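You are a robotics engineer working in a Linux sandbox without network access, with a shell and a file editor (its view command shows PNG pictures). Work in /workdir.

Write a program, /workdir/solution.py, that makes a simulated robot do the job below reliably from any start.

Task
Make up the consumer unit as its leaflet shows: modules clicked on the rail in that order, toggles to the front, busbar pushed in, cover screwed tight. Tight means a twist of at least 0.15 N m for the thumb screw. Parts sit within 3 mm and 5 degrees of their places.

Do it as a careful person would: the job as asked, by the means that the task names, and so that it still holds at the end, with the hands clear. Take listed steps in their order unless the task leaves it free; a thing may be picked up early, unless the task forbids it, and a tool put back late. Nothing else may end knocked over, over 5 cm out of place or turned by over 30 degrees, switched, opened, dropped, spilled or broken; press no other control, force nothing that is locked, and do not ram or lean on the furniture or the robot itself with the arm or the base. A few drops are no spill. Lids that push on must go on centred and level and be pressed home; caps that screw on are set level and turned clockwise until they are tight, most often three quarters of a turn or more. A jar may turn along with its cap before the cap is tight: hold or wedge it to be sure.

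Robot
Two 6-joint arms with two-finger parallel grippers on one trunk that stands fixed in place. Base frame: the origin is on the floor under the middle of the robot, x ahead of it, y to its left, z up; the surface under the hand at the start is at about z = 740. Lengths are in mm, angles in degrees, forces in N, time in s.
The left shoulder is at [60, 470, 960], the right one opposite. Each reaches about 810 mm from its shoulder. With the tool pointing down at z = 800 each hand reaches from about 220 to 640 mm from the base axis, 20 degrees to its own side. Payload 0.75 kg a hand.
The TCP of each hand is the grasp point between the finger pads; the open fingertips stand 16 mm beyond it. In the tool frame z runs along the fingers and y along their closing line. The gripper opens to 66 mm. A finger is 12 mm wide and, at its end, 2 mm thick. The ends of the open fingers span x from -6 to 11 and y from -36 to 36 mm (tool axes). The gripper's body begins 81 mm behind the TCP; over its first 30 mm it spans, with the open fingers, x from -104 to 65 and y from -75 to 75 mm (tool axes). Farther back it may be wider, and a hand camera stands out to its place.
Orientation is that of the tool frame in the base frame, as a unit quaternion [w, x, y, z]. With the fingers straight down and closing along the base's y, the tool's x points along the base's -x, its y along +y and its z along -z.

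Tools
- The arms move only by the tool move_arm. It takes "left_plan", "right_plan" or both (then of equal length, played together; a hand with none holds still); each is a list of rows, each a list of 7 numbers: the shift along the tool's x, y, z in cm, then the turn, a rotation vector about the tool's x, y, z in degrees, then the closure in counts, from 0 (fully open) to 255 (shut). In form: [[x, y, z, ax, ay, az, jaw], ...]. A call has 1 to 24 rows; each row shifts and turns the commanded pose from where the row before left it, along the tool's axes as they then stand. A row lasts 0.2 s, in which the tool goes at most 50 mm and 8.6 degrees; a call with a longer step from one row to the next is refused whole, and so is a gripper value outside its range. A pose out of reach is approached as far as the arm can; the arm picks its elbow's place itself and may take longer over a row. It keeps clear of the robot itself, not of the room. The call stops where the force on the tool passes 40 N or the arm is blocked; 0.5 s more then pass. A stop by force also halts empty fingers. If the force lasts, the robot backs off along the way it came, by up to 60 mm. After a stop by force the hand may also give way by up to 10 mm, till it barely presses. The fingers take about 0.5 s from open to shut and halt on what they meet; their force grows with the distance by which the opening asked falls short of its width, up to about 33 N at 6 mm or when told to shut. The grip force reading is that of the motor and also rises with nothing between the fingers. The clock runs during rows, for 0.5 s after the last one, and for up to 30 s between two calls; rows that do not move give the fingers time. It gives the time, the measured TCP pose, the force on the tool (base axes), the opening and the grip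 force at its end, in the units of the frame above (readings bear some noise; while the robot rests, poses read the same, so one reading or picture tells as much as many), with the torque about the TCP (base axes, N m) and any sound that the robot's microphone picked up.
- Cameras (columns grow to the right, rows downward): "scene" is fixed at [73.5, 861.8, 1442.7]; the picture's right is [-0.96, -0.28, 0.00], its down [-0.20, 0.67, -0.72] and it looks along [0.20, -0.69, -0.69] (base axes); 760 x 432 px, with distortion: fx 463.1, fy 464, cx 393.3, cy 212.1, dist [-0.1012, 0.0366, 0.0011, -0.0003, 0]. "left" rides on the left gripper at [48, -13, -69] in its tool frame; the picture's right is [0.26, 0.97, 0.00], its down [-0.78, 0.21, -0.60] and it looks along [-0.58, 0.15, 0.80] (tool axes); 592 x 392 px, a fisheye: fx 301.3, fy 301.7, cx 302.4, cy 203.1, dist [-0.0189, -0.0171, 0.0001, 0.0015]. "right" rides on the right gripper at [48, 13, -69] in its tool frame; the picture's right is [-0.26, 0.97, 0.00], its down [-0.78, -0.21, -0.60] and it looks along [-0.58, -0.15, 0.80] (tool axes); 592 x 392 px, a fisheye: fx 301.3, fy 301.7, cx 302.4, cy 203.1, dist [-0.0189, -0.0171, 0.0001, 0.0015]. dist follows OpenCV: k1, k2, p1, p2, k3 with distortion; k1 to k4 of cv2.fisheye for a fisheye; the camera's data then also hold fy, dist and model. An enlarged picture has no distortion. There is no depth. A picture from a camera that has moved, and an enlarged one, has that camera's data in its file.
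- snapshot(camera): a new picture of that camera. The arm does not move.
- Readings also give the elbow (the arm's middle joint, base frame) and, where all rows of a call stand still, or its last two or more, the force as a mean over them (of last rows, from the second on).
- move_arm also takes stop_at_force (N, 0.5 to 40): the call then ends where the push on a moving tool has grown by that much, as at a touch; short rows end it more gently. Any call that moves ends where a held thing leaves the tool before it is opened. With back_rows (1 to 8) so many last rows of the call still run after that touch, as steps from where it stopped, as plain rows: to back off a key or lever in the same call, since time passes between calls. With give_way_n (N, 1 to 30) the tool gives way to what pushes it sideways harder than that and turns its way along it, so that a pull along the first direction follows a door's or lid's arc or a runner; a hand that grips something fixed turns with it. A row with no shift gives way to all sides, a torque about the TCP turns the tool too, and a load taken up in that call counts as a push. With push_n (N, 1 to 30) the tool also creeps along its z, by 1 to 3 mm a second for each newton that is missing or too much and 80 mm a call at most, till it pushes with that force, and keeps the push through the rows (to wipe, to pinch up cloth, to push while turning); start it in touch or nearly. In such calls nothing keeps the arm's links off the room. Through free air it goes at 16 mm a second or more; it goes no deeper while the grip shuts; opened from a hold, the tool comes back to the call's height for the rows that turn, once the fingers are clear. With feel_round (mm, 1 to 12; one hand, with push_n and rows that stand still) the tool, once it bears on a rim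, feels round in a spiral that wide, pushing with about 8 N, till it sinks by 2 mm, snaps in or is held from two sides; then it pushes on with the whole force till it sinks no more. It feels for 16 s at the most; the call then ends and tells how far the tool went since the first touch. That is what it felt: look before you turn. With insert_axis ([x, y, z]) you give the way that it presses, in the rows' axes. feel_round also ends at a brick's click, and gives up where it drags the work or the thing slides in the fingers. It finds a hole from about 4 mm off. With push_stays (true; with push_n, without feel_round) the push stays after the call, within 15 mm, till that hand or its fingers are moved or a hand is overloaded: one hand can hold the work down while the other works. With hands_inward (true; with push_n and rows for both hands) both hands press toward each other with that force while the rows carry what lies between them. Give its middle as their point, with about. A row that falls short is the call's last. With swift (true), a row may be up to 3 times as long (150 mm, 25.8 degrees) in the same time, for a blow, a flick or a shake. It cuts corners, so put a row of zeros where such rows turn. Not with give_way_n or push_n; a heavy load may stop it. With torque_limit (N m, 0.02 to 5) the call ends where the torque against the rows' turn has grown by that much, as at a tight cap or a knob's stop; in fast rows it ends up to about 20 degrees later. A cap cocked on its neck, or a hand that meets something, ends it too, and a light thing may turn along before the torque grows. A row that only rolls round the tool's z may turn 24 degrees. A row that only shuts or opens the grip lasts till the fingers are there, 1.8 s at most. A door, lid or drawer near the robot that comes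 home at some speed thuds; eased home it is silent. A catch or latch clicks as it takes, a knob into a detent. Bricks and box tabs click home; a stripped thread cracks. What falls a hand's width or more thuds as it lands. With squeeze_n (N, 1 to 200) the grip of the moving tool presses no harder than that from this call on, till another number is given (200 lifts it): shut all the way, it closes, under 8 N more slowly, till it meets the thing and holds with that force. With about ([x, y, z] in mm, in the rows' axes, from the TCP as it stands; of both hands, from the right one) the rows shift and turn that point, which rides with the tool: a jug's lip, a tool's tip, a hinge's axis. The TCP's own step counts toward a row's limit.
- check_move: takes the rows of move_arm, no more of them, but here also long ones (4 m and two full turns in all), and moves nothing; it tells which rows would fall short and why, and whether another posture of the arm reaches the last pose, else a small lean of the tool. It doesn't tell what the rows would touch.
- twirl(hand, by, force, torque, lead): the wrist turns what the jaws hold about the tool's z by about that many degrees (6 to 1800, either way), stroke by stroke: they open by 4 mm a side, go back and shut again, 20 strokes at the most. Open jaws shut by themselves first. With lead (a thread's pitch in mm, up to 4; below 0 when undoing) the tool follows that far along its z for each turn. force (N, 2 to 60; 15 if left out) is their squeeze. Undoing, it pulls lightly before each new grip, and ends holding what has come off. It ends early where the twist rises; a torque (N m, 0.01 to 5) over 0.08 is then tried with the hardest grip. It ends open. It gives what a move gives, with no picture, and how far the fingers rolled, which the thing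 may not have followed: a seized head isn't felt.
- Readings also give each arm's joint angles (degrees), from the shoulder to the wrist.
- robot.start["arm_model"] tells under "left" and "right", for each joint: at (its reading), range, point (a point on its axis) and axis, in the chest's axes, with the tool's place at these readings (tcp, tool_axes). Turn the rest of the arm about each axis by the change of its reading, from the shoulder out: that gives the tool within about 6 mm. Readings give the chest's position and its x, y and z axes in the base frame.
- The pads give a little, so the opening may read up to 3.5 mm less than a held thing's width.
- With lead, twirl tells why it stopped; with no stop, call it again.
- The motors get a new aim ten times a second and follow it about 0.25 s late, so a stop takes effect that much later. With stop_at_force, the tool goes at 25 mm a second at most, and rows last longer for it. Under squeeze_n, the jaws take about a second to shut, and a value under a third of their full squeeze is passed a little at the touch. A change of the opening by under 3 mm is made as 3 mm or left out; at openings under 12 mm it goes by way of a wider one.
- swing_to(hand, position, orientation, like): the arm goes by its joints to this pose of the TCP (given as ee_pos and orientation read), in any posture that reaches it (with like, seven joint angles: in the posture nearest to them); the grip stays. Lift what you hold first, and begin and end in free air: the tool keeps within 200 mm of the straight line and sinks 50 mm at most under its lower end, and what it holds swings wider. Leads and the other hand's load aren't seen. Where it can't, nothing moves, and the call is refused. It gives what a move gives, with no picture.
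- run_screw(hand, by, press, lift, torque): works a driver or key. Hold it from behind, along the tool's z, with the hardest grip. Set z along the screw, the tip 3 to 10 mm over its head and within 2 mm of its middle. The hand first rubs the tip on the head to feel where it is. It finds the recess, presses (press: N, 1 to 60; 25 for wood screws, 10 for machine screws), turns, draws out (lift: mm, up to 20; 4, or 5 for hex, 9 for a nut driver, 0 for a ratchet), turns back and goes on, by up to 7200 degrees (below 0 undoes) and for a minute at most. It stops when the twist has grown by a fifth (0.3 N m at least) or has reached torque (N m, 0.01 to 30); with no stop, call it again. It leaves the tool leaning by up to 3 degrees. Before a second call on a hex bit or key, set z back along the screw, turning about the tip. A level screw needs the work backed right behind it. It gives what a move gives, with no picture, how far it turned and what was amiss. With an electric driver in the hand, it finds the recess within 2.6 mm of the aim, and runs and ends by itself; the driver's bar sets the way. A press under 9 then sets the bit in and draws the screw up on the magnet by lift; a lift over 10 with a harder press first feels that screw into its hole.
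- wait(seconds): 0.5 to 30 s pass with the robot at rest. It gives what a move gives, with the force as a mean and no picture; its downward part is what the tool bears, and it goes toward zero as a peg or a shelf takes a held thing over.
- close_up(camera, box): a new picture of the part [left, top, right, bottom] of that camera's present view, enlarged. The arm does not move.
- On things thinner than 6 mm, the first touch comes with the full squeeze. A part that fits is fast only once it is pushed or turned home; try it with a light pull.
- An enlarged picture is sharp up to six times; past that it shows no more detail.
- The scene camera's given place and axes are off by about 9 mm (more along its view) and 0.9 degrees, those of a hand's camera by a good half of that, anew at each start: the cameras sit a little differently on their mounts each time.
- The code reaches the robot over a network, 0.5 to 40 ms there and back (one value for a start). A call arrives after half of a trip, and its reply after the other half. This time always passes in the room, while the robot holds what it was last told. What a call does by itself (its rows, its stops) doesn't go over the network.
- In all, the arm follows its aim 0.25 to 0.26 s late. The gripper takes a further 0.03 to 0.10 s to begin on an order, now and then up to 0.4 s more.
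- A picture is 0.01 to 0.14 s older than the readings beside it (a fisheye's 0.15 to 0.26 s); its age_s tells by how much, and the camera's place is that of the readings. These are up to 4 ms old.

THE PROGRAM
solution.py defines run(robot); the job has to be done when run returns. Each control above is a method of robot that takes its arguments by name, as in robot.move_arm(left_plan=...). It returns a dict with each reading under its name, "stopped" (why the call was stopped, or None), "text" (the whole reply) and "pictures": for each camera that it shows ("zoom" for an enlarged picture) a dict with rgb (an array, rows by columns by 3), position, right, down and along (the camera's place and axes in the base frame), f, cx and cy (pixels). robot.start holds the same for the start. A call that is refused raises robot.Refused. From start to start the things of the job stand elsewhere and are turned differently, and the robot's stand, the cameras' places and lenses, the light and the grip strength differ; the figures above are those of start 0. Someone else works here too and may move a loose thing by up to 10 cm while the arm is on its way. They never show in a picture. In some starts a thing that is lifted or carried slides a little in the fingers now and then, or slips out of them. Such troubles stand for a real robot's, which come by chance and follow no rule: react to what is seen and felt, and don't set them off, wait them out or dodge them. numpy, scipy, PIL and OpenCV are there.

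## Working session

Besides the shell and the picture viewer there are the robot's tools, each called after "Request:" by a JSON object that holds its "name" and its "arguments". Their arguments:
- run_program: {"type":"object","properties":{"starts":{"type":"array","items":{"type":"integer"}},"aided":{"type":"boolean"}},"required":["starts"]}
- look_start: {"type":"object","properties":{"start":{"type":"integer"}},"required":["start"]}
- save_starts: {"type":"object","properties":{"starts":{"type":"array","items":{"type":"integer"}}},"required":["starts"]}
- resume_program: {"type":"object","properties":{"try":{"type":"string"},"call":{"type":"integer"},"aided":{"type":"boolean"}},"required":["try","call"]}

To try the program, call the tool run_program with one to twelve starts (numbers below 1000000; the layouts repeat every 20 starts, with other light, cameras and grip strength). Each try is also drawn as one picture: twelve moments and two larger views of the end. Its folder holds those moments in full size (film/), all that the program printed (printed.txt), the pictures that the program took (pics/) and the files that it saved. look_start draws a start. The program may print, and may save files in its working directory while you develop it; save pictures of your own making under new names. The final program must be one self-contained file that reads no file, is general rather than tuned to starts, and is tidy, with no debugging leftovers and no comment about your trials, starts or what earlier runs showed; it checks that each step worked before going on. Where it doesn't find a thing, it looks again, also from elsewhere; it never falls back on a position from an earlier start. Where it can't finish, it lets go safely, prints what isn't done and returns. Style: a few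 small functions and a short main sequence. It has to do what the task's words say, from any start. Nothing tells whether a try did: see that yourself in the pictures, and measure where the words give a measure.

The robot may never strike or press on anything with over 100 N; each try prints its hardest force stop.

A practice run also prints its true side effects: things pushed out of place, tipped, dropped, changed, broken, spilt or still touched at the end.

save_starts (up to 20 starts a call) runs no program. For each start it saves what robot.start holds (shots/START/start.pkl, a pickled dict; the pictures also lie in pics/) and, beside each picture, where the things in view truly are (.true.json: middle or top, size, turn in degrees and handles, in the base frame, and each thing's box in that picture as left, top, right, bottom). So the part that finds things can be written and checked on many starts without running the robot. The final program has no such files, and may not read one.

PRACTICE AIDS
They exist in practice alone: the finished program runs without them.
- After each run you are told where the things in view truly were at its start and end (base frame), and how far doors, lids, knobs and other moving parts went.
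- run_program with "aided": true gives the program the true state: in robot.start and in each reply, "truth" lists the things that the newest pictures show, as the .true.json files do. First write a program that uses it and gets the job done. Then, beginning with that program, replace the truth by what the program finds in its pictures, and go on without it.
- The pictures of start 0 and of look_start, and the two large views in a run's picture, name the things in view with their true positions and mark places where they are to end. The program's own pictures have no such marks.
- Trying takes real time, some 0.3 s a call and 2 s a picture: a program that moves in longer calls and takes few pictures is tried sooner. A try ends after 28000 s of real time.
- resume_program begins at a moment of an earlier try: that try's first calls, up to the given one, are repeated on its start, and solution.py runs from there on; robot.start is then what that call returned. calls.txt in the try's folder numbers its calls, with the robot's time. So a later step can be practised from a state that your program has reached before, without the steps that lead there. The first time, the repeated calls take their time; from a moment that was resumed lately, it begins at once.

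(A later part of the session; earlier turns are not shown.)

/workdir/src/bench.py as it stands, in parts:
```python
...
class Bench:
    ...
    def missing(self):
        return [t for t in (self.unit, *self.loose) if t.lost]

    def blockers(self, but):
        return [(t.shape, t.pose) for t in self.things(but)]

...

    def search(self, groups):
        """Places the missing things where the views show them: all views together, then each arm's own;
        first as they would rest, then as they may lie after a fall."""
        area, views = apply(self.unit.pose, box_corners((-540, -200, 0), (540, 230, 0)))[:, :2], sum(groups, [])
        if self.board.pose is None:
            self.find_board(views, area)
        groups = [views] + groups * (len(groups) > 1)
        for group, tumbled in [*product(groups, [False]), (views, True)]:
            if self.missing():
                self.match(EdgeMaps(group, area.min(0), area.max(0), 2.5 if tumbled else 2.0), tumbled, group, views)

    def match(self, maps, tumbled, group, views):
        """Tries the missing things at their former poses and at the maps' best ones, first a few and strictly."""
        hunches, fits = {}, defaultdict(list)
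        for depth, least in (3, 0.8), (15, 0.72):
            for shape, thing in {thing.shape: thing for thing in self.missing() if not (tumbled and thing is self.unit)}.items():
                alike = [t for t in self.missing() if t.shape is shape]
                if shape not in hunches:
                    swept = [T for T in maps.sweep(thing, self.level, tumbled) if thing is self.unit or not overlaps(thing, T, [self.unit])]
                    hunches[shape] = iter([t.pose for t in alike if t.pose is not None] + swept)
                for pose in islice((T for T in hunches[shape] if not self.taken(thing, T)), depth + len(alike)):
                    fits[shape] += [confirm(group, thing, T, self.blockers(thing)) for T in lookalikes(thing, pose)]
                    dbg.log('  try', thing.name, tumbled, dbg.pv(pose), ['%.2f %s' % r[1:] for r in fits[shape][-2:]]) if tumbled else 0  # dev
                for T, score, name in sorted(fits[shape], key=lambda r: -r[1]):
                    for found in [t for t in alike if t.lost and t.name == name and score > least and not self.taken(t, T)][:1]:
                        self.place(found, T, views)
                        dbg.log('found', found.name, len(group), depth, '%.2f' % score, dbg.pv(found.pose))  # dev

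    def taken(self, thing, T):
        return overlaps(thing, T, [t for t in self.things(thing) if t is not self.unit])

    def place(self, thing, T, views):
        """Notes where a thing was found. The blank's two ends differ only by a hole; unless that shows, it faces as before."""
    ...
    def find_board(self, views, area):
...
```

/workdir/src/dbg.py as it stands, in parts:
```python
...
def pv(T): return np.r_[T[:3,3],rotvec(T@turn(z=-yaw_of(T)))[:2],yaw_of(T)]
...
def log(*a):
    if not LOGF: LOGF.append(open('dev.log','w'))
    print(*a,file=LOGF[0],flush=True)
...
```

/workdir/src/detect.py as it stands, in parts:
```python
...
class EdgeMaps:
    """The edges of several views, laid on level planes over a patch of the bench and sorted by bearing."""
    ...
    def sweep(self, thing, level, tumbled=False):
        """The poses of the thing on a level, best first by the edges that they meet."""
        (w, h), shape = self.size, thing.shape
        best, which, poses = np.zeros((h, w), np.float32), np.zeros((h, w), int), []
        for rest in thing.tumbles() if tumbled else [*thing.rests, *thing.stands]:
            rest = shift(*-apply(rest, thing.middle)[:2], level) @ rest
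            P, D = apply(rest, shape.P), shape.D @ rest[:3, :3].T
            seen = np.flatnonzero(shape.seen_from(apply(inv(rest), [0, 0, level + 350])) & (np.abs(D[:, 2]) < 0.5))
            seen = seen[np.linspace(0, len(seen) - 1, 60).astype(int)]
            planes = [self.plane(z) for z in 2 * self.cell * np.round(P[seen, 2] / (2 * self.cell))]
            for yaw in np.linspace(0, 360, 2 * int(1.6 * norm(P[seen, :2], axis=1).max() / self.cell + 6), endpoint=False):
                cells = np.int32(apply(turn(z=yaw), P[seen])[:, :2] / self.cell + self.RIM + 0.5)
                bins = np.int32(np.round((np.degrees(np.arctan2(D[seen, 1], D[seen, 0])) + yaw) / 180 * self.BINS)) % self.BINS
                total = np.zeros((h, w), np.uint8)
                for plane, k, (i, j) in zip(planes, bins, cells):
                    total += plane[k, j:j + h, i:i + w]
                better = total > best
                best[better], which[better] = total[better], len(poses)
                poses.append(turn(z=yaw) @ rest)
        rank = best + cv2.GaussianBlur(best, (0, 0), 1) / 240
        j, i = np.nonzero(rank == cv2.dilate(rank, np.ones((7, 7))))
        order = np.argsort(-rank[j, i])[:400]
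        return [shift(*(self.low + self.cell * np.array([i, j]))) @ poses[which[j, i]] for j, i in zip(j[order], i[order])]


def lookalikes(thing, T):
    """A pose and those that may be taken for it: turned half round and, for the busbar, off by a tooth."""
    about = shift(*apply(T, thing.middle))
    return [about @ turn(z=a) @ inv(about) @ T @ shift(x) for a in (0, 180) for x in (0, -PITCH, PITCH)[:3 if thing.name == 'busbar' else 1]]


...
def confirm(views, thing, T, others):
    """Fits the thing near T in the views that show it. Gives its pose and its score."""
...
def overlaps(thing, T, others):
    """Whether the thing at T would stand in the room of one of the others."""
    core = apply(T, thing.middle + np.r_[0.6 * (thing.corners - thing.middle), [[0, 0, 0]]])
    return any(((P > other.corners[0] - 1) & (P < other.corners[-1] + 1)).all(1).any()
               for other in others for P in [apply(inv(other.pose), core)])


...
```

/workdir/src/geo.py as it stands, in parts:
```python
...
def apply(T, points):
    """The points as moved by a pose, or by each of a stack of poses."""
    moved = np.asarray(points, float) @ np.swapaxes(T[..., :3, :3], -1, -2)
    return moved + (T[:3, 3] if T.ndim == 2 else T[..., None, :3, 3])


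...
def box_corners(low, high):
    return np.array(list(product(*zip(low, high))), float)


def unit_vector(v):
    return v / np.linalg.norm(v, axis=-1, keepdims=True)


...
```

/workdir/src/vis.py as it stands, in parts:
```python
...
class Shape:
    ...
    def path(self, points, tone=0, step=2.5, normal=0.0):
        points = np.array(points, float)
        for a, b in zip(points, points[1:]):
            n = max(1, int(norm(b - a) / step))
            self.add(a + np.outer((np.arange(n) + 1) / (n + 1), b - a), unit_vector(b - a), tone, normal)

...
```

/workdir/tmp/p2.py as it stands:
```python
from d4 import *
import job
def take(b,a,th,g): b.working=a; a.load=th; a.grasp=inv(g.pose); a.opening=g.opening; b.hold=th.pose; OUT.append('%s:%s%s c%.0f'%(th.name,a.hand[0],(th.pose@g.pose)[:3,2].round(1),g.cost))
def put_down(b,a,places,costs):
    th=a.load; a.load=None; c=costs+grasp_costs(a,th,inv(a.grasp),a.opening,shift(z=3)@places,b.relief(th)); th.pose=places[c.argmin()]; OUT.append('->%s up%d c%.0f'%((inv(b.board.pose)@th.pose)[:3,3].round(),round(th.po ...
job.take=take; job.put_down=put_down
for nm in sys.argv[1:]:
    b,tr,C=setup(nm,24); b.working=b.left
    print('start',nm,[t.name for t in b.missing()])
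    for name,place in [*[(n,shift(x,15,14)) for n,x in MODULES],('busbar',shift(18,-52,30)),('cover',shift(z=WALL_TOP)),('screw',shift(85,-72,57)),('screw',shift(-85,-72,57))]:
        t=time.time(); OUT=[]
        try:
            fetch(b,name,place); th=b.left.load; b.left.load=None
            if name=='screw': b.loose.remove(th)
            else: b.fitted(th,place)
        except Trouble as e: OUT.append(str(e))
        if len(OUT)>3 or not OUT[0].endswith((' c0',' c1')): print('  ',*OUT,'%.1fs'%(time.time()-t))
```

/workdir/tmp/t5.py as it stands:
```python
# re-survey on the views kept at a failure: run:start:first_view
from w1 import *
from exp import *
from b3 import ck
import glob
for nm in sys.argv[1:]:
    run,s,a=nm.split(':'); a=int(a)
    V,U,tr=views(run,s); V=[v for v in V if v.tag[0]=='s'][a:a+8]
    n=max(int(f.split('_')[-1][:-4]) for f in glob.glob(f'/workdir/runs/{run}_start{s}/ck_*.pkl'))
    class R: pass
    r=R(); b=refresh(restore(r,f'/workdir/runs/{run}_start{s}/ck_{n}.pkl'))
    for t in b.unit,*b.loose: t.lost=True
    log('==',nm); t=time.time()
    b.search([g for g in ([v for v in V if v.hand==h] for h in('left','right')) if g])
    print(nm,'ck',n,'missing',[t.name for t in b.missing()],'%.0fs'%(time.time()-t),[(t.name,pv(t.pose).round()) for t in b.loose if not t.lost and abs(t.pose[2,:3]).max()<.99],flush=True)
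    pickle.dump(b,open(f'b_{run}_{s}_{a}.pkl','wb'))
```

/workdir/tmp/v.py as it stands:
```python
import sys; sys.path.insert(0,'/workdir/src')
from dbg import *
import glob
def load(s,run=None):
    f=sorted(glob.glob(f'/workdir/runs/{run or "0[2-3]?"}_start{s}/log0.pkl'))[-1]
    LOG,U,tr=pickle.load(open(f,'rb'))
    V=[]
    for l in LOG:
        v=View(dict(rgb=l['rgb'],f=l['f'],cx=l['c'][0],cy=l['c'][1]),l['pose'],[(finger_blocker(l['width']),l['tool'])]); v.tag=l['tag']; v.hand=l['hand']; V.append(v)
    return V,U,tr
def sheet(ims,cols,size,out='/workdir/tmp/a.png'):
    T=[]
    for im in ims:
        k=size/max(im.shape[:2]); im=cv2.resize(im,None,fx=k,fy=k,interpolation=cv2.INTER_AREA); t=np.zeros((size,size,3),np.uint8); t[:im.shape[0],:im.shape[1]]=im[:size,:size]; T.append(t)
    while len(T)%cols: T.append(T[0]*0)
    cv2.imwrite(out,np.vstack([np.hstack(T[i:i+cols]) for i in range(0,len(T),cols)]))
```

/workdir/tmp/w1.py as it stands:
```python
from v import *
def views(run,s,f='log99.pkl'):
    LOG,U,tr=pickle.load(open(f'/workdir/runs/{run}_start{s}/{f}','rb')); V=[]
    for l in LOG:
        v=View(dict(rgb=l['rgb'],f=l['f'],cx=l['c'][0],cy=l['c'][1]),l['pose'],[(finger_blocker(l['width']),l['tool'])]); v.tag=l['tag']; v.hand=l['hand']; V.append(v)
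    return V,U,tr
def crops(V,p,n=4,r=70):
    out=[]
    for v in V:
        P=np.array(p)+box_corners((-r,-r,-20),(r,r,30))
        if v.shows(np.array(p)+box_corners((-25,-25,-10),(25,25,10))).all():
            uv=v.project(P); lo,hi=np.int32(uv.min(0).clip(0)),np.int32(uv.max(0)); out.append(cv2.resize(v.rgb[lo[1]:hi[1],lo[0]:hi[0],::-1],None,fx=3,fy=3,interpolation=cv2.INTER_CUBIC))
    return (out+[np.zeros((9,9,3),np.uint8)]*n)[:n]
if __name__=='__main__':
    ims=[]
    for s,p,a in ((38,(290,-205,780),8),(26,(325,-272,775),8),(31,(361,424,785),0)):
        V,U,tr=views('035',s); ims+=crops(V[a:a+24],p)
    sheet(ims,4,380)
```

```bash
cd /workdir; sed -i 's/(np.abs(D\[:, 2\]) < 0.5))/(np.abs(D[:, 2]) < 0.75))/' src/detect.py; cd tmp/b; (time python3 ../t5.py 035:38:8) 2>&1 | tail -5 & cd /workdir/tmp/a;  (time python3 ../t5.py 035:26:8) 2>&1 | tail -5; wait; cat ../b/dev.log | cut -c1-150| head -60; cat dev.log | cut -c1-150 | head -60
```

```text
035:38:8 ck 5 missing [] 46s [('blue', array([ 304., -219.,  753.,  -35.,    0.,  -91.]))]

real	0m47.487s
user	0m45.636s
sys	0m1.386s
035:26:8 ck 1 missing [] 50s [('blank', array([ 527.,   78.,  788.,   89.,  -18., -176.]))]

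real	0m52.266s
user	0m50.039s
sys	0m1.491s
== 035:38:8
found unit 8 3 0.91 [343.04 134.88 747.61   0.     0.   -90.25]
found cover 8 3 0.95 [354.28 420.   747.61  -0.     0.   -90.43]
found green 8 3 0.93 [ 310.72 -164.73  747.61   -0.     -0.    -90.62]
found green 8 3 0.90 [ 446.39 -116.55  747.61    0.     -0.    -90.61]
found yellow 8 3 0.84 [311.67 -45.47 747.61  -0.     0.   -90.72]
found blank 8 3 0.92 [ 446.49 -216.9   747.61    0.     -0.    -90.6 ]
found busbar 8 3 0.96 [495.12 186.97 747.61   0.     0.    69.13]
found screw 8 3 0.94 [486.85   4.77 749.61  -0.     0.    59.51]
found screw 8 3 0.94 [487.52  58.25 749.61   0.     0.   133.53]
  try blue True [ 310.39 -215.87  747.61   -0.     -0.    -90.53] ['0.34 blank', '0.35 blank']
  try blue True [251.26 534.93 810.68 105.39   1.02  -5.2 ] ['0.68 blank', '0.34 None']
  try blue True [247.13 524.09 801.47  89.86   7.99 177.58] ['0.50 blank', '0.32 blank']
  try blue True [ 224.67 -114.13  788.08  -43.15   12.85 -177.18] ['0.65 blank', '0.33 black']
  try blue True [220.25 -87.67 776.08  42.01  16.2    1.68] ['0.52 blank', '0.35 blank']
  try blue True [220.25 -96.09 776.08 -42.01  16.2  178.32] ['0.75 blank', '0.34 blank']
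  try blue True [ 225.25 -171.09  788.08  -42.01   16.2   178.32] ['0.50 blank', '0.28 blank']
  try blue True [ 204.07 -111.48  797.96 -104.52   16.99   -0.7 ] ['0.82 blank', '0.34 black']
  try blue True [ 335.29  280.76  810.68  -10.2  -104.9   -89.8 ] ['0.62 black', '0.40 black']
  try blue True [236.72 346.6  799.47  88.43  20.8  178.24] ['0.76 blank', '0.32 blue']
  try blue True [567.87 150.46 788.62 -87.9   19.35 -12.41] ['0.44 black', '0.48 black']
  try blue True [573.51 205.39 798.68 103.61 -19.3   -4.8 ] ['0.55 blank', '0.47 black']
  try blue True [236.72 336.6  799.47  88.43  20.8   -1.76] ['0.85 blank', '0.34 red']
  try blue True [207.06  -7.33 797.96 104.75  15.51 179.89] ['0.70 blank', '0.38 black']
  try blue True [ 302.11 -217.35  754.68  -29.97    1.34  -83.76] ['0.91 blue', '0.35 blank']
  try blue True [211.72 321.6  799.47  88.43  20.8  178.24] ['0.55 blank', '0.32 blank']
  try blue True [214.6  335.16 808.49 103.66  24.95   2.35] ['0.74 blank', '0.35 blank']
  try blue True [ 236.72  299.64  799.47  -88.43   20.8  -178.24] ['0.64 blank', '0.39 red']
  try blue True [ 204.07 -143.98  797.96 -104.52   16.99   -0.7 ] ['0.80 blank', '0.35 black']
  try blue True [240.99 417.18 789.47 -88.59  17.04 176.61] ['0.57 blank', '0.27 blank']
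found blue 8 15 0.91 [ 304.18 -219.37  752.63  -34.61    0.3   -90.7 ]
== 035:26:8
found unit 8 3 0.91 [299.56 123.21 748.23   0.     0.   -89.25]
found cover 8 3 0.93 [306.34 407.03 748.23   0.    -0.   -89.65]
found black 8 3 0.87 [ 439.14  464.92  748.23   -0.      0.   -179.48]
found red 8 3 0.82 [ 300.57 -309.35  765.93    6.93  101.14  122.89]
found green 8 3 0.89 [442.73 283.29 748.23  -0.    -0.    31.16]
found green 8 3 0.85 [ 415.48  203.02  748.23   -0.     -0.   -179.28]
found blue 8 3 0.83 [306.6  -17.7  748.23   0.     0.    91.1 ]
found yellow 8 3 0.82 [271.24 -57.89 748.23  -0.     0.   -89.43]
found busbar 8 3 0.94 [442.46 153.56 748.23  -0.    -0.   -90.19]
found screw 8 3 0.91 [ 444.97   49.33  750.23    0.     -0.   -170.73]
found screw 8 3 0.89 [ 445.75   -3.05  750.23    0.      0.   -106.88]
found blue 8 15 0.85 [ 467.99  -94.63  748.23    0.      0.   -179.14]
found yellow 8 15 0.84 [ 207.14  -78.89  748.23    0.      0.   -178.95]
  try blank True [ 409.45 -226.04  748.23   -0.     -0.    -89.28] ['0.49 None', '0.49 None']
  try blank True [ 195.8   460.99  788.7   -43.2    12.68 -176.94] ['0.76 None', '0.34 None']
  try blank True [ 194.06  484.07  788.7    42.04   16.11 -178.44] ['0.76 None', '0.37 None']
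  try blank True [191.56 459.07 776.7   42.04  16.11   1.56] ['0.79 None', '0.34 None']
  try blank True [194.06 431.57 788.7   42.04  16.11   1.56] ['0.78 None', '0.35 None']
  try blank True [194.06 406.57 776.7   42.04  16.11   1.56] ['0.66 None', '0.33 None']
  try blank True [ 195.8   345.99  776.7   -43.2    12.68 -176.94] ['0.49 None', '0.32 None']
  try blank True [283.98 271.44 800.28   6.66 -74.73  90.16] ['0.48 None', '0.42 None']
  try blank True [ 371.8  -135.77  788.09  -26.37   86.94   91.88] ['0.69 None', '0.55 None']
  try blank True [194.06 369.07 776.7   42.04  16.11   1.56] ['0.66 None', '0.31 None']
  try blank True [286.48 259.09 788.28  -6.66 -74.73  89.84] ['0.49 blank', '0.59 None']
  try blank True [ 371.8  -108.7   788.09   26.37   86.94   88.12] ['0.54 None', '0.61 None']
  try blank True [529.47  76.9  788.09  86.94 -26.37  -1.88] ['0.76 blank', '0.39 None']
  try blank True [514.1  -19.49 802.09  88.94  15.11  17.14] ['0.52 None', '0.34 None']
  try blank True [ 382.88 -123.41  788.28   -6.66   74.73  -89.84] ['0.67 None', '0.60 None']
  try blank True [ 371.8  -158.27  788.09  -26.37   86.94   91.88] ['0.68 None', '0.55 None']
  try blank True [555.84 232.77 783.74  -0.   -60.   -90.  ] ['0.50 None', '0.59 blank']
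  try blank True [ 426.35  -97.83  799.57   -1.61 -105.08   86.23] ['0.72 None', '0.48 None']
  try blank True [516.07  81.83 790.09  90.07  -5.06   4.29] ['0.49 None', '0.38 None']
  try blank True [503.57 206.83 790.09  90.07  -5.06   4.29] ['0.43 None', '0.37 None']
found blank 8 15 0.76 [ 527.27   78.35  788.09   88.96  -18.08 -176.4 ]
```

```bash
cd /workdir/tmp/a; python3 - <<'EOF'
import sys; sys.path.insert(0,'..')
from w1 import *
V,U,tr=views('035',26); V=[v for v in V if v.tag[0]=='s'][8:16]
sheet([v.rgb[:,:,::-1] for v in V if v.hand=='right'],2,592)
EOF
```

```text
(no output)
```

View /workdir/tmp/a.png

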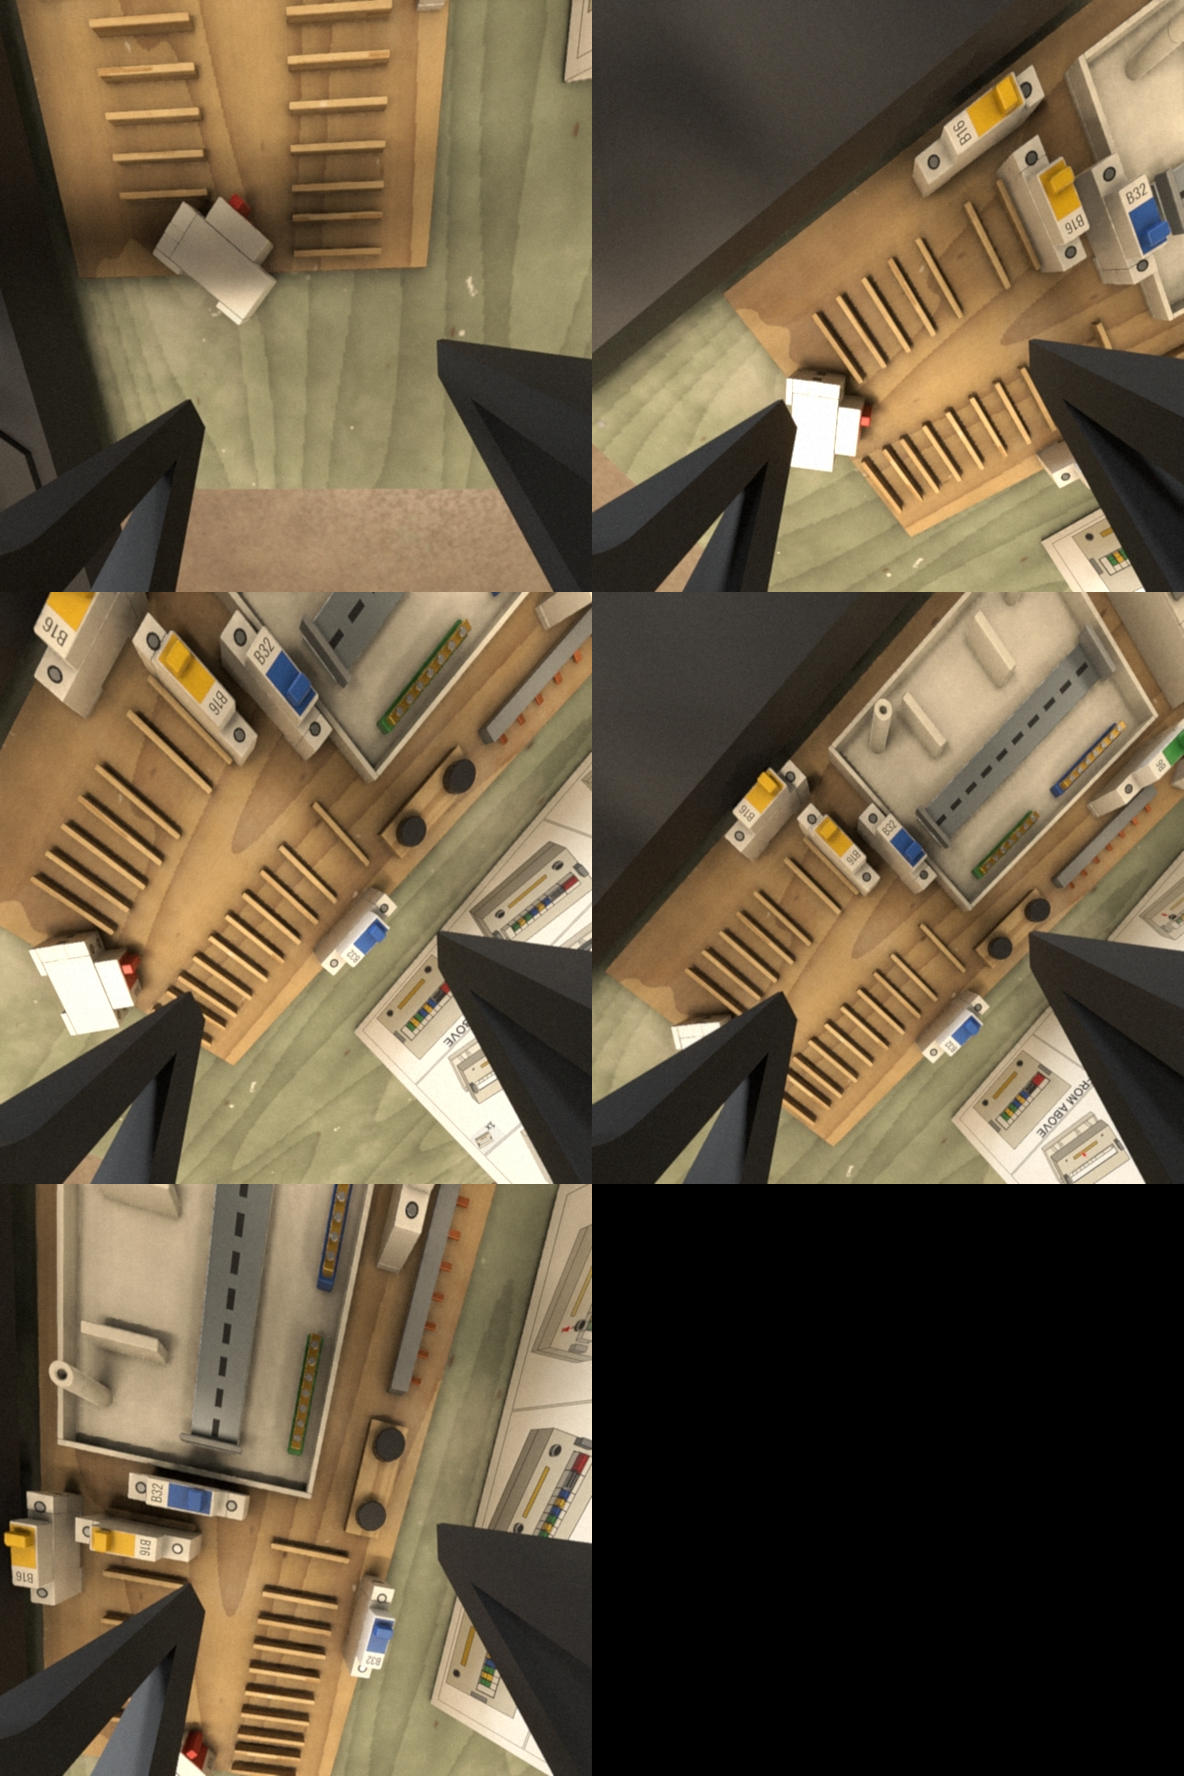

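```bash
cd /workdir; python3 - <<'EOF'
p='src/bench.py'; s=open(p).read()
old=s[s.index('    def search(self, groups):'):s.index('    def taken(')]
s=s.replace(old,'''    def search(self, groups):
        """Places the missing things where the views show them at rest: in all views together, then in each
        arm's own. What is still missing is sought as it may lie after a fall, round where it was last."""
        area, views = apply(self.unit.pose, box_corners((-540, -200, 0), (540, 230, 0)))[:, :2], sum(groups, [])
        if self.board.pose is None:
            self.find_board(views, area)
        for group in [views] + groups * (len(groups) > 1):
            if self.missing():
                self.match(self.missing(), EdgeMaps(group, area.min(0), area.max(0), 2.0), views, False)
        for thing in [t for t in self.missing() if t is not self.unit]:
            near = area if thing.pose is None else apply(thing.pose, thing.middle)[:2] + [[-110], [110]]
            self.match([thing], EdgeMaps(views, near.min(0), near.max(0), 2.0), views, True)

    def match(self, things, maps, views, tumbled):
        """Tries the things at their former poses and at the best ones in the maps, first a few and strictly."""
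        hunches, fits, group = {}, defaultdict(list), [view for view, *_ in maps.views]
        for depth, least in (3, 0.8), (15, 0.72):
            for shape, thing in {thing.shape: thing for thing in things if thing.lost}.items():
                alike = [t for t in things if t.lost and t.shape is shape]
                if shape not in hunches:
                    swept = [T for T in maps.sweep(thing, self.level, tumbled) if tumbled or thing is self.unit or not overlaps(thing, T, [self.unit])]
                    hunches[shape] = iter([t.pose for t in alike if t.pose is not None] + swept)
                for pose in islice((T for T in hunches[shape] if not self.taken(thing, T)), depth + len(alike)):
                    fits[shape] += [confirm(group, thing, T, self.blockers(thing)) for T in lookalikes(thing, pose)]
                    dbg.log('  try', thing.name, tumbled, dbg.pv(pose), ['%.2f %s' % r[1:] for r in fits[shape][-2:]]) if tumbled else 0  # dev
                for T, score, name in sorted(fits[shape], key=lambda r: -r[1]):
                    if score > least + 0.07 * tumbled and not self.taken(thing, T):
                        for found in [t for t in alike if t.lost and t.name == name][:1]:
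                            self.place(found, T, views)
                            dbg.log('found', found.name, len(group), depth, '%.2f' % score, dbg.pv(found.pose))  # dev

''')
open(p,'w').write(s)
EOF
grep -n "TROUBLE\|^found\|STEP" runs/035_start33/dev.log | tail -60 | cut -c1-140; grep -n "TROUBLE\|^found red\|STEP" runs/035_start26/dev.log | cut -c1-140
```

```text
52:found yellow 8 3 0.85 [274.    92.46 749.88   0.    -0.   -91.4 ]
53:found green 8 3 0.84 [271.14 -28.33 749.88  -0.    -0.   -91.82]
54:found yellow 8 3 0.83 [ 402.39 -127.11  749.88   -0.     -0.    -91.87]
55:found blank 8 3 0.95 [403.37 -82.26 749.88  -0.    -0.   -91.87]
56:found busbar 8 3 0.93 [454.93 298.24 750.56  -0.02  -5.01 -91.37]
57:found screw 8 3 0.89 [ 450.07  138.81  751.88   -0.      0.   -177.35]
58:found screw 8 3 0.87 [451.97 192.65 751.88   0.    -0.    14.72]
86:STEP 2 click the black module on
120:STEP 3 click the blue module on
148:STEP 4 click the yellow module on
190:STEP 5 click the blue module on
191:TROUBLE no blue part was found 620.5
192:found unit 8 3 0.92 [308.34 270.19 749.88  -0.    -0.   -91.4 ]
193:found cover 8 3 0.94 [357.03 552.42 749.88  -0.    -0.    76.53]
194:found yellow 8 3 0.86 [273.87  92.05 749.88   0.    -0.   -91.39]
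195:found green 8 3 0.84 [270.91 -28.45 749.88   0.    -0.   -91.49]
196:found green 8 3 0.82 [407.37  18.   749.88  -0.     0.   -91.58]
197:found blank 8 3 0.87 [404.57 -82.98 749.88  -0.     0.   -91.48]
198:found busbar 8 3 0.91 [453.63 298.55 749.88   0.     0.   -90.77]
199:found screw 8 3 0.91 [450.64 193.12 751.88   0.     0.   -34.97]
200:found screw 8 3 0.86 [ 451.93  140.58  751.88    0.     -0.   -179.65]
201:found blue 8 15 0.77 [270.15 -74.05 763.77  64.06 -79.5  162.52]
204:TROUBLE the blue part is not where it was 672.0
205:found unit 8 3 0.90 [308.38 271.11 749.88  -0.     0.   -91.2 ]
206:found cover 8 3 0.92 [356.3  552.37 749.88  -0.    -0.    76.53]
207:found blue 8 3 0.95 [270.67 -73.8  776.49   6.97 142.18  86.11]
208:found green 8 3 0.84 [407.31  18.08 749.88  -0.     0.   -91.58]
209:found yellow 8 3 0.84 [273.61  92.24 749.88   0.     0.   -91.34]
210:found green 8 3 0.84 [270.86 -28.19 749.88  -0.    -0.   -91.78]
211:found blank 8 3 0.93 [405.24 -81.9  749.88   0.    -0.   -91.63]
212:found busbar 8 3 0.94 [453.06 298.18 749.88  -0.     0.   -91.77]
213:found screw 8 3 0.92 [451.01 194.07 751.88   0.    -0.     2.15]
214:found screw 8 3 0.90 [450.92 141.   751.88   0.     0.    70.66]
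249:STEP 6 click the green module on
283:STEP 7 click the yellow module on
304:STEP 8 click the green module on
351:STEP 9 click the blank module on
383:STEP 10 push the busbar in
387:TROUBLE the fingers missed the busbar part 1091.6
410:TROUBLE the busbar lies askew 1140.3
411:found unit 8 3 0.89 [309.18 269.92 749.88   0.    -0.   -91.29]
412:found cover 8 3 0.92 [356.72 552.45 749.88   0.    -0.    76.54]
413:found busbar 8 3 0.94 [276.45 266.14 783.78   1.91  -4.68 -90.75]
414:found screw 8 3 0.92 [452.04 192.89 751.88   0.     0.   -58.15]
415:found screw 8 3 0.90 [450.47 139.51 751.88   0.     0.   137.07]
416:TROUBLE no way to grip the busbar part was found 1174.5
417:TROUBLE no way to grip the busbar part was found 1188.0
418:found unit 8 3 0.87 [309.24 270.16 749.88   0.    -0.   -91.27]
419:found cover 8 3 0.93 [356.82 551.66 749.88  -0.    -0.    76.54]
420:found busbar 8 3 0.94 [274.8  263.76 784.34   5.5    1.   -91.18]
421:found screw 8 3 0.92 [451.26 192.86 751.88   0.     0.   122.68]
422:found screw 8 3 0.90 [449.2  140.01 751.88   0.     0.   -42.02]
423:TROUBLE no way to grip the busbar part was found 1211.1
424:TROUBLE no way to grip the busbar part was found 1225.6
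425:found unit 8 3 0.88 [308.64 270.65 749.88  -0.    -0.   -91.17]
426:found cover 8 3 0.96 [357.18 552.26 749.88  -0.    -0.    76.51]
427:found busbar 8 3 0.90 [273.68 244.12 780.8   -0.33   2.63 -89.92]
428:found screw 8 3 0.90 [450.95 192.92 751.88   0.     0.   124.06]
429:found screw 8 3 0.90 [450.46 139.33 751.88   0.    -0.   139.36]
435:TROUBLE there is no room to put the screw part down 1281.9
8:STEP 0 find the parts
19:found red 8 3 0.85 [ 300.14 -310.04  765.93  -98.69  -36.71   -8.62]
31:STEP 1 click the red module on
96:TROUBLE the red part could not be brought into the left hand 371.1
97:TROUBLE no way to grip the red part was found 374.2
101:found red 8 3 0.84 [ 299.77 -309.86  765.93  -85.89  -89.92   43.29]
114:TROUBLE the right arm was stopped: stopped in row 8 (right hand): the held thing left the tool; the commanded pose is now the measured o
128:TROUBLE no red part was found 631.5
142:TROUBLE no red part was found 770.8
156:TROUBLE no red part was found 907.0
170:TROUBLE no red part was found 1040.8
```

```bash
cd /workdir/tmp; python3 - <<'EOF'
s=open('t5.py').read()
s=s.replace("run,s,a=nm.split(':'); a=int(a)","run,s,a,*f=nm.split(':'); a=int(a)")
s=s.replace("views(run,s)","views(run,s,f'log{f[0] if f else 99}.pkl')")
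s=s.replace("    class R","    n=int(f[0]) if f else n\n    class R")
open('t5.py','w').write(s)
EOF
cd b; (time python3 ../t5.py 035:38:8 035:38:16 035:33:0:5) 2>&1 | tail -7 & cd /workdir/tmp/a;  (time python3 ../t5.py 035:26:16 035:26:24 ) 2>&1 | tail -6; wait; grep "try\|==\|d blue" ../b/dev.log | cut -c1-150| head -40; grep "try\|==\|red\|blank" dev.log | cut -c1-150 | head -70
```

```text
035:38:8 ck 5 missing ['blue'] 39s []
035:38:16 ck 5 missing [] 34s [('blue', array([ 305., -221.,  753.,  -35.,    0.,  -90.]))]
035:33:0:5 ck 5 missing [] 16s []

real	1m31.788s
user	1m28.755s
sys	0m2.246s
035:26:16 ck 1 missing ['black', 'blank'] 64s []
035:26:24 ck 1 missing ['blank'] 66s [('red', array([ 315., -291.,  766.,  -55.,   44., -120.]))]

real	2m13.368s
user	2m10.331s
sys	0m1.677s
== 035:38:8
  try blue True [ 310.39 -215.87  747.61   -0.     -0.    -90.53] ['0.34 blank', '0.35 blank']
  try blue True [ 220.17 -109.77  776.08   41.77   16.8     2.5 ] ['0.46 blank', '0.30 blank']
  try blue True [ 220.17 -125.77  776.08   41.77   16.8     2.5 ] ['0.46 blank', '0.31 blank']
  try blue True [224.17 -87.77 788.08  41.77  16.8    2.5 ] ['0.47 blank', '0.32 blank']
  try blue True [ 211.13 -196.53  809.96 -104.14   19.16   -1.89] ['0.81 blank', '0.30 black']
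  try blue True [ 302.39 -227.32  753.77  -45.      0.     90.  ] ['0.83 yellow', '0.38 blank']
  try blue True [ 203.51  -73.24  797.96  104.35   18.   -178.74] ['0.75 blank', '0.35 black']
  try blue True [ 211.54 -216.26  809.96 -105.23   11.85    2.11] ['0.80 blank', '0.35 black']
  try blue True [ 225.73 -214.44  788.08  -42.76   14.09 -178.83] ['0.50 blank', '0.32 blank']
  try blue True [ 209.04  -87.1   809.96  102.8    25.4  -174.65] ['0.79 blank', '0.38 blank']
  try blue True [ 209.51 -115.24  809.96  104.35   18.   -178.74] ['0.74 blank', '0.34 black']
  try blue True [ 223.62 -199.72  800.62  -89.64   -8.07    5.14] ['0.44 black', '0.39 blank']
  try blue True [ 223.62 -150.01  800.62   89.64   -8.07  174.86] ['0.46 black', '0.39 blank']
  try blue True [ 323.66 -184.84  758.23   -1.57  -14.92  -96.  ] ['0.55 blue', '0.53 yellow']
  try blue True [ 222.39 -159.87  800.62   90.     -0.    180.  ] ['0.48 black', '0.40 black']
  try blue True [ 243.64 -189.12  788.61  -44.63   -5.75 -172.65] ['0.31 blank', '0.28 red']
  try blue True [ 213.98 -263.55  809.96  105.37   10.51  177.17] ['0.76 blank', '0.28 blank']
  try blue True [ 241.73 -147.3   788.08   42.76   14.09   -1.17] ['0.44 blank', '0.25 red']
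  try blue True [241.73 -87.3  788.08  42.76  14.09  -1.17] ['0.42 blank', '0.25 red']
  try blue True [ 205.51 -271.24  797.96  104.35   18.   -178.74] ['0.71 blank', '0.26 blank']
== 035:38:16
  try blue True [ 310.39 -215.87  747.61   -0.     -0.    -90.53] ['0.35 blank', '0.37 blank']
  try blue True [ 305.1  -217.82  754.68  -29.95    1.82  -84.66] ['0.91 blue', '0.39 blank']
  try blue True [ 211.51 -261.24  809.96  104.35   18.   -178.74] ['0.66 blank', '0.34 blank']
  try blue True [ 306.39 -183.87  747.62    0.      0.    -87.69] ['0.66 blue', '0.63 yellow']
found blue 8 3 0.91 [ 305.1  -221.04  752.66  -34.75    0.29  -90.23]
== 035:33:0:5
found blue 8 15 0.77 [270.15 -74.05 763.77  64.06 -79.5  162.52]
== 035:26:16
found red 3 3 0.87 [ 295.25 -311.48  765.93   39.98  103.31   88.84]
  try black True [ 272.46 -118.    748.23    0.     -0.    -89.42] ['0.45 blank', '0.45 blank']
  try black True [240.46 -69.18 795.74 -60.     0.    -0.  ] ['0.53 blank', '0.44 blank']
  try black True [249.21 -32.73 799.83   2.74 -74.95 -87.91] ['0.60 blank', '0.42 blank']
  try black True [207.72 -27.42 813.65  13.85 104.48  88.2 ] ['0.64 None', '0.47 blank']
  try black True [256.16  -5.3  801.74  45.96 -79.61 -82.5 ] ['0.52 black', '0.38 black']
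  try black True [225.83 -43.9  775.94 -79.78 -52.41  -4.2 ] ['0.47 blank', '0.36 blank']
  try black True [ 264.46 -130.77  811.12 -105.      0.    180.  ] ['0.50 blank', '0.44 blank']
  try black True [ 382.46 -200.77  799.83  -75.      0.    180.  ] ['0.60 blank', '0.53 blank']
  try black True [ 382.46 -177.23  799.83   75.      0.      0.  ] ['0.52 black', '0.50 blank']
  try black True [ 382.46 -220.77  799.83  -75.      0.    180.  ] ['0.57 blank', '0.51 blank']
  try black True [ 380.47 -259.11  783.74  -59.88    3.84   -3.67] ['0.54 blank', '0.50 black']
  try black True [ 288.27 -234.77  767.84  -74.8    -6.72  -75.51] ['0.53 blank', '0.38 blank']
  try black True [ 284.46 -104.    792.59  -23.51  -87.75  -90.  ] ['0.42 None', '0.41 blank']
  try black True [ 379.93 -159.32  799.83   74.8     5.47    4.19] ['0.50 black', '0.54 blank']
  try black True [ 301.21 -114.57  801.65  -13.85 -104.48  -91.8 ] ['0.50 blank', '0.48 blank']
  try black True [ 273.48 -152.76  789.27  -72.96   19.89   10.26] ['0.46 blank', '0.37 blank']
  try black True [ 277.93 -228.68  787.83  -74.8     5.47  175.81] ['0.44 blank', '0.42 blank']
  try black True [ 274.46 -107.23  811.12  105.      0.      0.  ] ['0.53 blank', '0.46 blank']
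  try black True [ 382.46 -238.77  799.83  -75.      0.    180.  ] ['0.59 blank', '0.50 blank']
  try black True [ 255.1  -130.67  813.65 -104.9    10.2  -179.8 ] ['0.50 black', '0.38 blank']
  try blank True [ 409.45 -226.04  748.23   -0.     -0.    -89.28] ['0.72 None', '0.72 None']
  try blank True [ 379.81 -267.56  790.09  -10.4    89.61   89.12] ['0.65 None', '0.56 None']
  try blank True [ 375.81 -254.53  802.09   10.4    89.61   90.88] ['0.70 None', '0.50 None']
  try blank True [ 373.9  -242.48  802.09  -18.62   88.27   94.41] ['0.61 None', '0.52 None']
  try blank True [ 375.99 -233.45  790.09    2.08   90.19   96.18] ['0.59 None', '0.53 None']
  try blank True [ 365.84 -225.65  789.23   -4.56   89.88   92.9 ] ['0.76 None', '0.74 None']
  try blank True [513.08 -97.04 801.23  88.16  18.12  11.61] ['0.32 None', '0.34 None']
  try blank True [ 369.81 -211.17  800.09   25.92   87.07   88.42] ['0.58 None', '0.59 None']
  try blank True [ 430.91 -142.56  788.09   33.02  -84.63  -83.68] ['0.57 None', '0.49 None']
  try blank True [ 373.81 -202.53  802.09   10.4    89.61   90.88] ['0.63 None', '0.51 None']
  try blank True [ 371.99 -166.64  802.09   -2.08   90.19   83.82] ['0.48 None', '0.55 None']
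  try blank True [ 431.05 -191.79  800.09   18.64  -88.91  -93.16] ['0.54 None', '0.52 None']
  try blank True [ 396.04 -272.04  783.66   -4.59   59.88   80.77] ['0.52 None', '0.46 None']
  try blank True [ 369.81 -128.53  802.09   10.4    89.61   90.88] ['0.60 None', '0.59 None']
  try blank True [ 375.81 -191.17  800.09   25.92   87.07   88.42] ['0.52 None', '0.51 None']
  try blank True [ 433.09 -117.17  788.09   25.92  -87.07  -88.42] ['0.55 None', '0.52 None']
  try blank True [ 515.45 -138.42  789.22  -45.      0.    180.  ] ['0.33 None', '0.32 None']
  try blank True [ 409.36 -146.95  755.19   13.05    7.4    89.13] ['0.67 None', '0.47 None']
  try blank True [ 400.86 -230.04  795.74   -0.    -60.     90.  ] ['0.60 None', '0.56 None']
  try blank True [ 402.11 -248.    795.74   -4.28   59.85   94.09] ['0.47 None', '0.52 None']
== 035:26:24
  try red True [ 300.14 -310.04  765.93  -98.69  -36.71   -8.62] ['0.28 black', '0.39 blank']
  try red True [ 313.61 -293.91  767.84  -59.12   46.31 -118.71] ['0.90 red', '0.32 blank']
  try red True [ 396.54 -167.93  789.27   72.96  -19.89 -169.74] ['0.61 blank', '0.34 blank']
  try red True [ 402.09 -152.01  787.83   74.8    -5.47   -4.19] ['0.53 blank', '0.42 blank']
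found red 8 3 0.90 [ 314.83 -291.24  766.22  -55.13   43.62 -120.35]
  try blank True [ 409.45 -226.04  748.23   -0.     -0.    -89.28] ['0.50 None', '0.50 None']
  try blank True [ 361.81 -232.92  788.09  -25.92   87.07  -88.42] ['0.70 None', '0.47 None']
  try blank True [ 366.88 -216.53  788.28   -4.97   74.86  -91.13] ['0.61 None', '0.53 None']
  try blank True [ 427.81 -220.4   799.3    -5.61 -105.24  -87.3 ] ['0.62 None', '0.44 None']
  try blank True [ 367.9  -123.61  790.09   18.62   88.27   85.59] ['0.65 None', '0.67 None']
  try blank True [ 367.9  -146.48  802.09  -18.62   88.27   94.41] ['0.60 None', '0.48 None']
  try blank True [ 369.02 -178.98  788.28  -10.98   74.22  -86.52] ['0.61 None', '0.58 None']
  try blank True [ 359.84 -175.65  789.23   -4.56   89.88   92.9 ] ['0.59 None', '0.58 None']
  try blank True [ 429.06 -152.44  789.23    4.56  -89.88  -87.1 ] ['0.72 None', '0.70 None']
  try blank True [ 367.02 -198.98  788.28  -10.98   74.22  -86.52] ['0.65 None', '0.58 None']
  try blank True [ 375.85 -212.3   788.09  -18.64   88.91   86.84] ['0.56 None', '0.46 None']
  try blank True [ 369.9  -166.48  802.09  -18.62   88.27   94.41] ['0.64 None', '0.50 None']
  try blank True [ 357.84 -135.65  801.23   -4.56   89.88   92.9 ] ['0.61 None', '0.55 None']
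  try blank True [ 375.81 -202.53  790.09   10.4    89.61   90.88] ['0.52 None', '0.64 None']
  try blank True [ 412.34 -252.59  774.31  -17.02  133.37  -77.28] ['0.68 None', '0.64 None']
  try blank True [ 394.86 -216.04  795.74   -0.    -60.    -90.  ] ['0.49 None', '0.50 None']
  try blank True [ 418.97 -276.68  764.2   -24.6   -17.19   81.98] ['0.55 None', '0.39 None']
  try blank True [ 467.41 -192.41  764.2   -18.82  -23.37    4.11] ['0.63 None', '0.35 None']
  try blank True [ 402.79 -154.    783.74   -4.28  -59.85  -94.09] ['0.51 None', '0.49 None']
  try blank True [ 396.79 -192.09  783.74    4.28  -59.85   94.09] ['0.51 None', '0.50 None']
```

```bash
cd /workdir; python3 - <<'EOF'
p='src/detect.py'; s=open(p).read()
s=s.replace('''            seen = seen[np.linspace(0, len(seen) - 1, 60).astype(int)]
''','''            bearings = unit_vector(D[seen, :2])
            share = np.cumsum(1 / (np.abs(bearings @ bearings.T) > 0.9).sum(1) ** tumbled)
            seen = seen[np.searchsorted(share, np.linspace(0, share[-1], 60))]
''')
open(p,'w').write(s)
EOF
cd tmp/b; (time python3 ../t5.py 035:38:8 035:38:16 035:38:24 035:26:24) 2>&1 | tail -7 & cd /workdir/tmp/a;  (time python3 ../p2.py 035:21 035:26 035:27 035:30 035:33 034:9 ) 2>&1 | tail -60; wait; grep "try [br][le][ud]\|==\|d blue" ../b/dev.log | cut -c1-150| head -50
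```

```text
035:38:16 ck 5 missing [] 38s [('blue', array([ 305., -221.,  753.,  -35.,    0.,  -90.]))]
035:38:24 ck 5 missing [] 35s [('blue', array([ 305., -221.,  753.,  -34.,    1.,  -90.]))]
035:26:24 ck 1 missing ['blank'] 62s [('red', array([ 315., -291.,  766.,  -55.,   44., -120.]))]

real	2m37.760s
user	2m34.369s
sys	0m2.079s
start 035:21 []
   blue:r[ 0.  0. -1.] c0 ->[ 200. -133.    1.] up1 c14 black:r[ 0.4 -0.4 -0.8] c2 ->[ 520. -133.   -9.] up1 c24 black:r[ 0. -0. -1.] c0 ->[ 320. -123.    1.] up1 c12 black:l[ 0. -0. -1.] c0 6.5s
start 035:26 []
   yellow:r[ 0. -0. -1.] c0 ->[ 200. -123.    1.] up1 c10 blue:r[-0. -0. -1.] c0 ->[140. -23.   1.] up1 c12 red:r[-0.2 -0.3 -0.9] c2 ->[520. -59.   9.] up0 c44 red:r[-0.7 -0.  -0.7] c2 ->[220.   7.   1.] up1 c27 red:l[ 0.7  0.  -0.7] c2 ->[-160.  117.    1.] up1 c12 red:l[ 0.  0. -1.] c0 8.9s
   blue:r[ 0. -0. -1.] c0 ->[220.   7.   1.] up1 c25 blue:l[ 0.7  0.  -0.7] c2 ->[-160.  117.    1.] up1 c11 blue:l[ 0.  0. -1.] c0 2.3s
start 035:27 []
   black:r[-0.  0. -1.] c5 ->[ 464. -133.    9.] up0 c42 black:r[-0.   0.7 -0.7] c2 ->[ 240. -123.    1.] up1 c24 black:l[ 0.4  0.  -0.9] c1 ->[-320.  107.    1.] up1 c10 black:l[-0. -0. -1.] c0 3.4s
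start 035:30 []
   blue:r[ 0. -0. -1.] c0 ->[ 180. -123.    1.] up1 c10 black:r[-0.4 -0.  -0.9] c2 ->[520. -59.   9.] up0 c42 black:r[-0.7  0.  -0.7] c2 ->[180.   7.   1.] up1 c24 black:l[ 0.4 -0.  -0.9] c1 ->[-180.  127.    1.] up1 c10 black:l[ 0. -0. -1.] c0 7.5s
   blue:r[-0. -0. -1.] c0 ->[200.   7.   1.] up1 c23 blue:l[ 0.4 -0.  -0.9] c1 ->[-340.  107.    1.] up1 c10 blue:l[ 0. -0. -1.] c0 2.9s
   yellow:r[ 0.   0.8 -0.6] c2 ->[  0. 107.   1.] up1 c12 yellow:l[ 0. -0. -1.] c0 1.6s
start 035:33 []
   red:r[-0.1 -0.2 -1. ] c2 ->[520. -59.   9.] up0 c29 red:r[-0.7  0.  -0.7] c2 ->[180.   7.   1.] up1 c12 red:l[ 0.  0. -1.] c0 1.8s
start 034:9 []
   blank:r[-0. -0. -1.] c0 ->[ 220. -123.    1.] up1 c10 blue:r[ 0.   0.4 -0.9] c1 ->[ 320. -123.    1.] up1 c10 yellow:r[ 0.   0.7 -0.7] c2 ->[200.  -3.   1.] up1 c18 red:r[ 0.6  0.  -0.8] c2 ->[400. -73.   1.] up1 c26 red:l[-0.  -0.7 -0.7] c2 ->[-120.  107.    1.] up1 c13 red:l[-0. -0. -1.] c0 12.5s

real	3m21.730s
user	3m17.308s
sys	0m2.097s
== 035:38:8
found blue 3 15 0.73 [ 308.26  -61.43  756.31   46.85   93.1  -147.72]
== 035:38:16
  try blue True [ 310.39 -215.87  747.61   -0.     -0.    -90.53] ['0.35 blank', '0.37 blank']
  try blue True [ 304.55 -217.77  754.68  -29.87    2.75  -86.45] ['0.91 blue', '0.37 blank']
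  try blue True [ 207.86 -271.39  798.81   72.33   20.75 -178.94] ['0.70 blank', '0.28 blank']
  try blue True [ 353.16 -183.87  810.5    -0.   -105.    -90.  ] ['0.58 blue', '0.63 blank']
found blue 8 3 0.91 [ 305.1  -221.04  752.66  -34.75    0.29  -90.23]
== 035:38:24
  try blue True [ 310.39 -215.87  747.61   -0.     -0.    -90.53] ['0.39 blank', '0.40 blank']
  try blue True [ 301.11 -217.57  754.68  -29.56    5.14  -91.06] ['0.90 blue', '0.37 yellow']
  try blue True [ 282.68 -201.28  787.47  -12.15   90.03   82.68] ['0.56 blank', '0.37 blank']
  try blue True [ 328.34 -204.03  787.47  -19.    -88.84   92.93] ['0.58 black', '0.34 blank']
found blue 8 3 0.90 [ 305.37 -220.5   752.76  -34.17    0.71  -90.44]
== 035:26:24
found blue 8 3 0.88 [ 468.54  -95.37  748.23    0.      0.   -179.23]
found blue 8 15 0.86 [306.92 -17.86 748.23  -0.    -0.    90.91]
  try red True [ 300.14 -310.04  765.93  -98.69  -36.71   -8.62] ['0.28 black', '0.39 blank']
  try red True [ 313.61 -293.91  767.84  -59.12   46.31 -118.71] ['0.90 red', '0.32 blank']
  try red True [ 403.45 -167.97  789.27   72.41  -21.79 -171.24] ['0.58 blank', '0.35 blank']
  try red True [ 412.89 -233.36  795.71  -82.5    73.87  -24.52] ['0.58 blank', '0.48 blank']
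```

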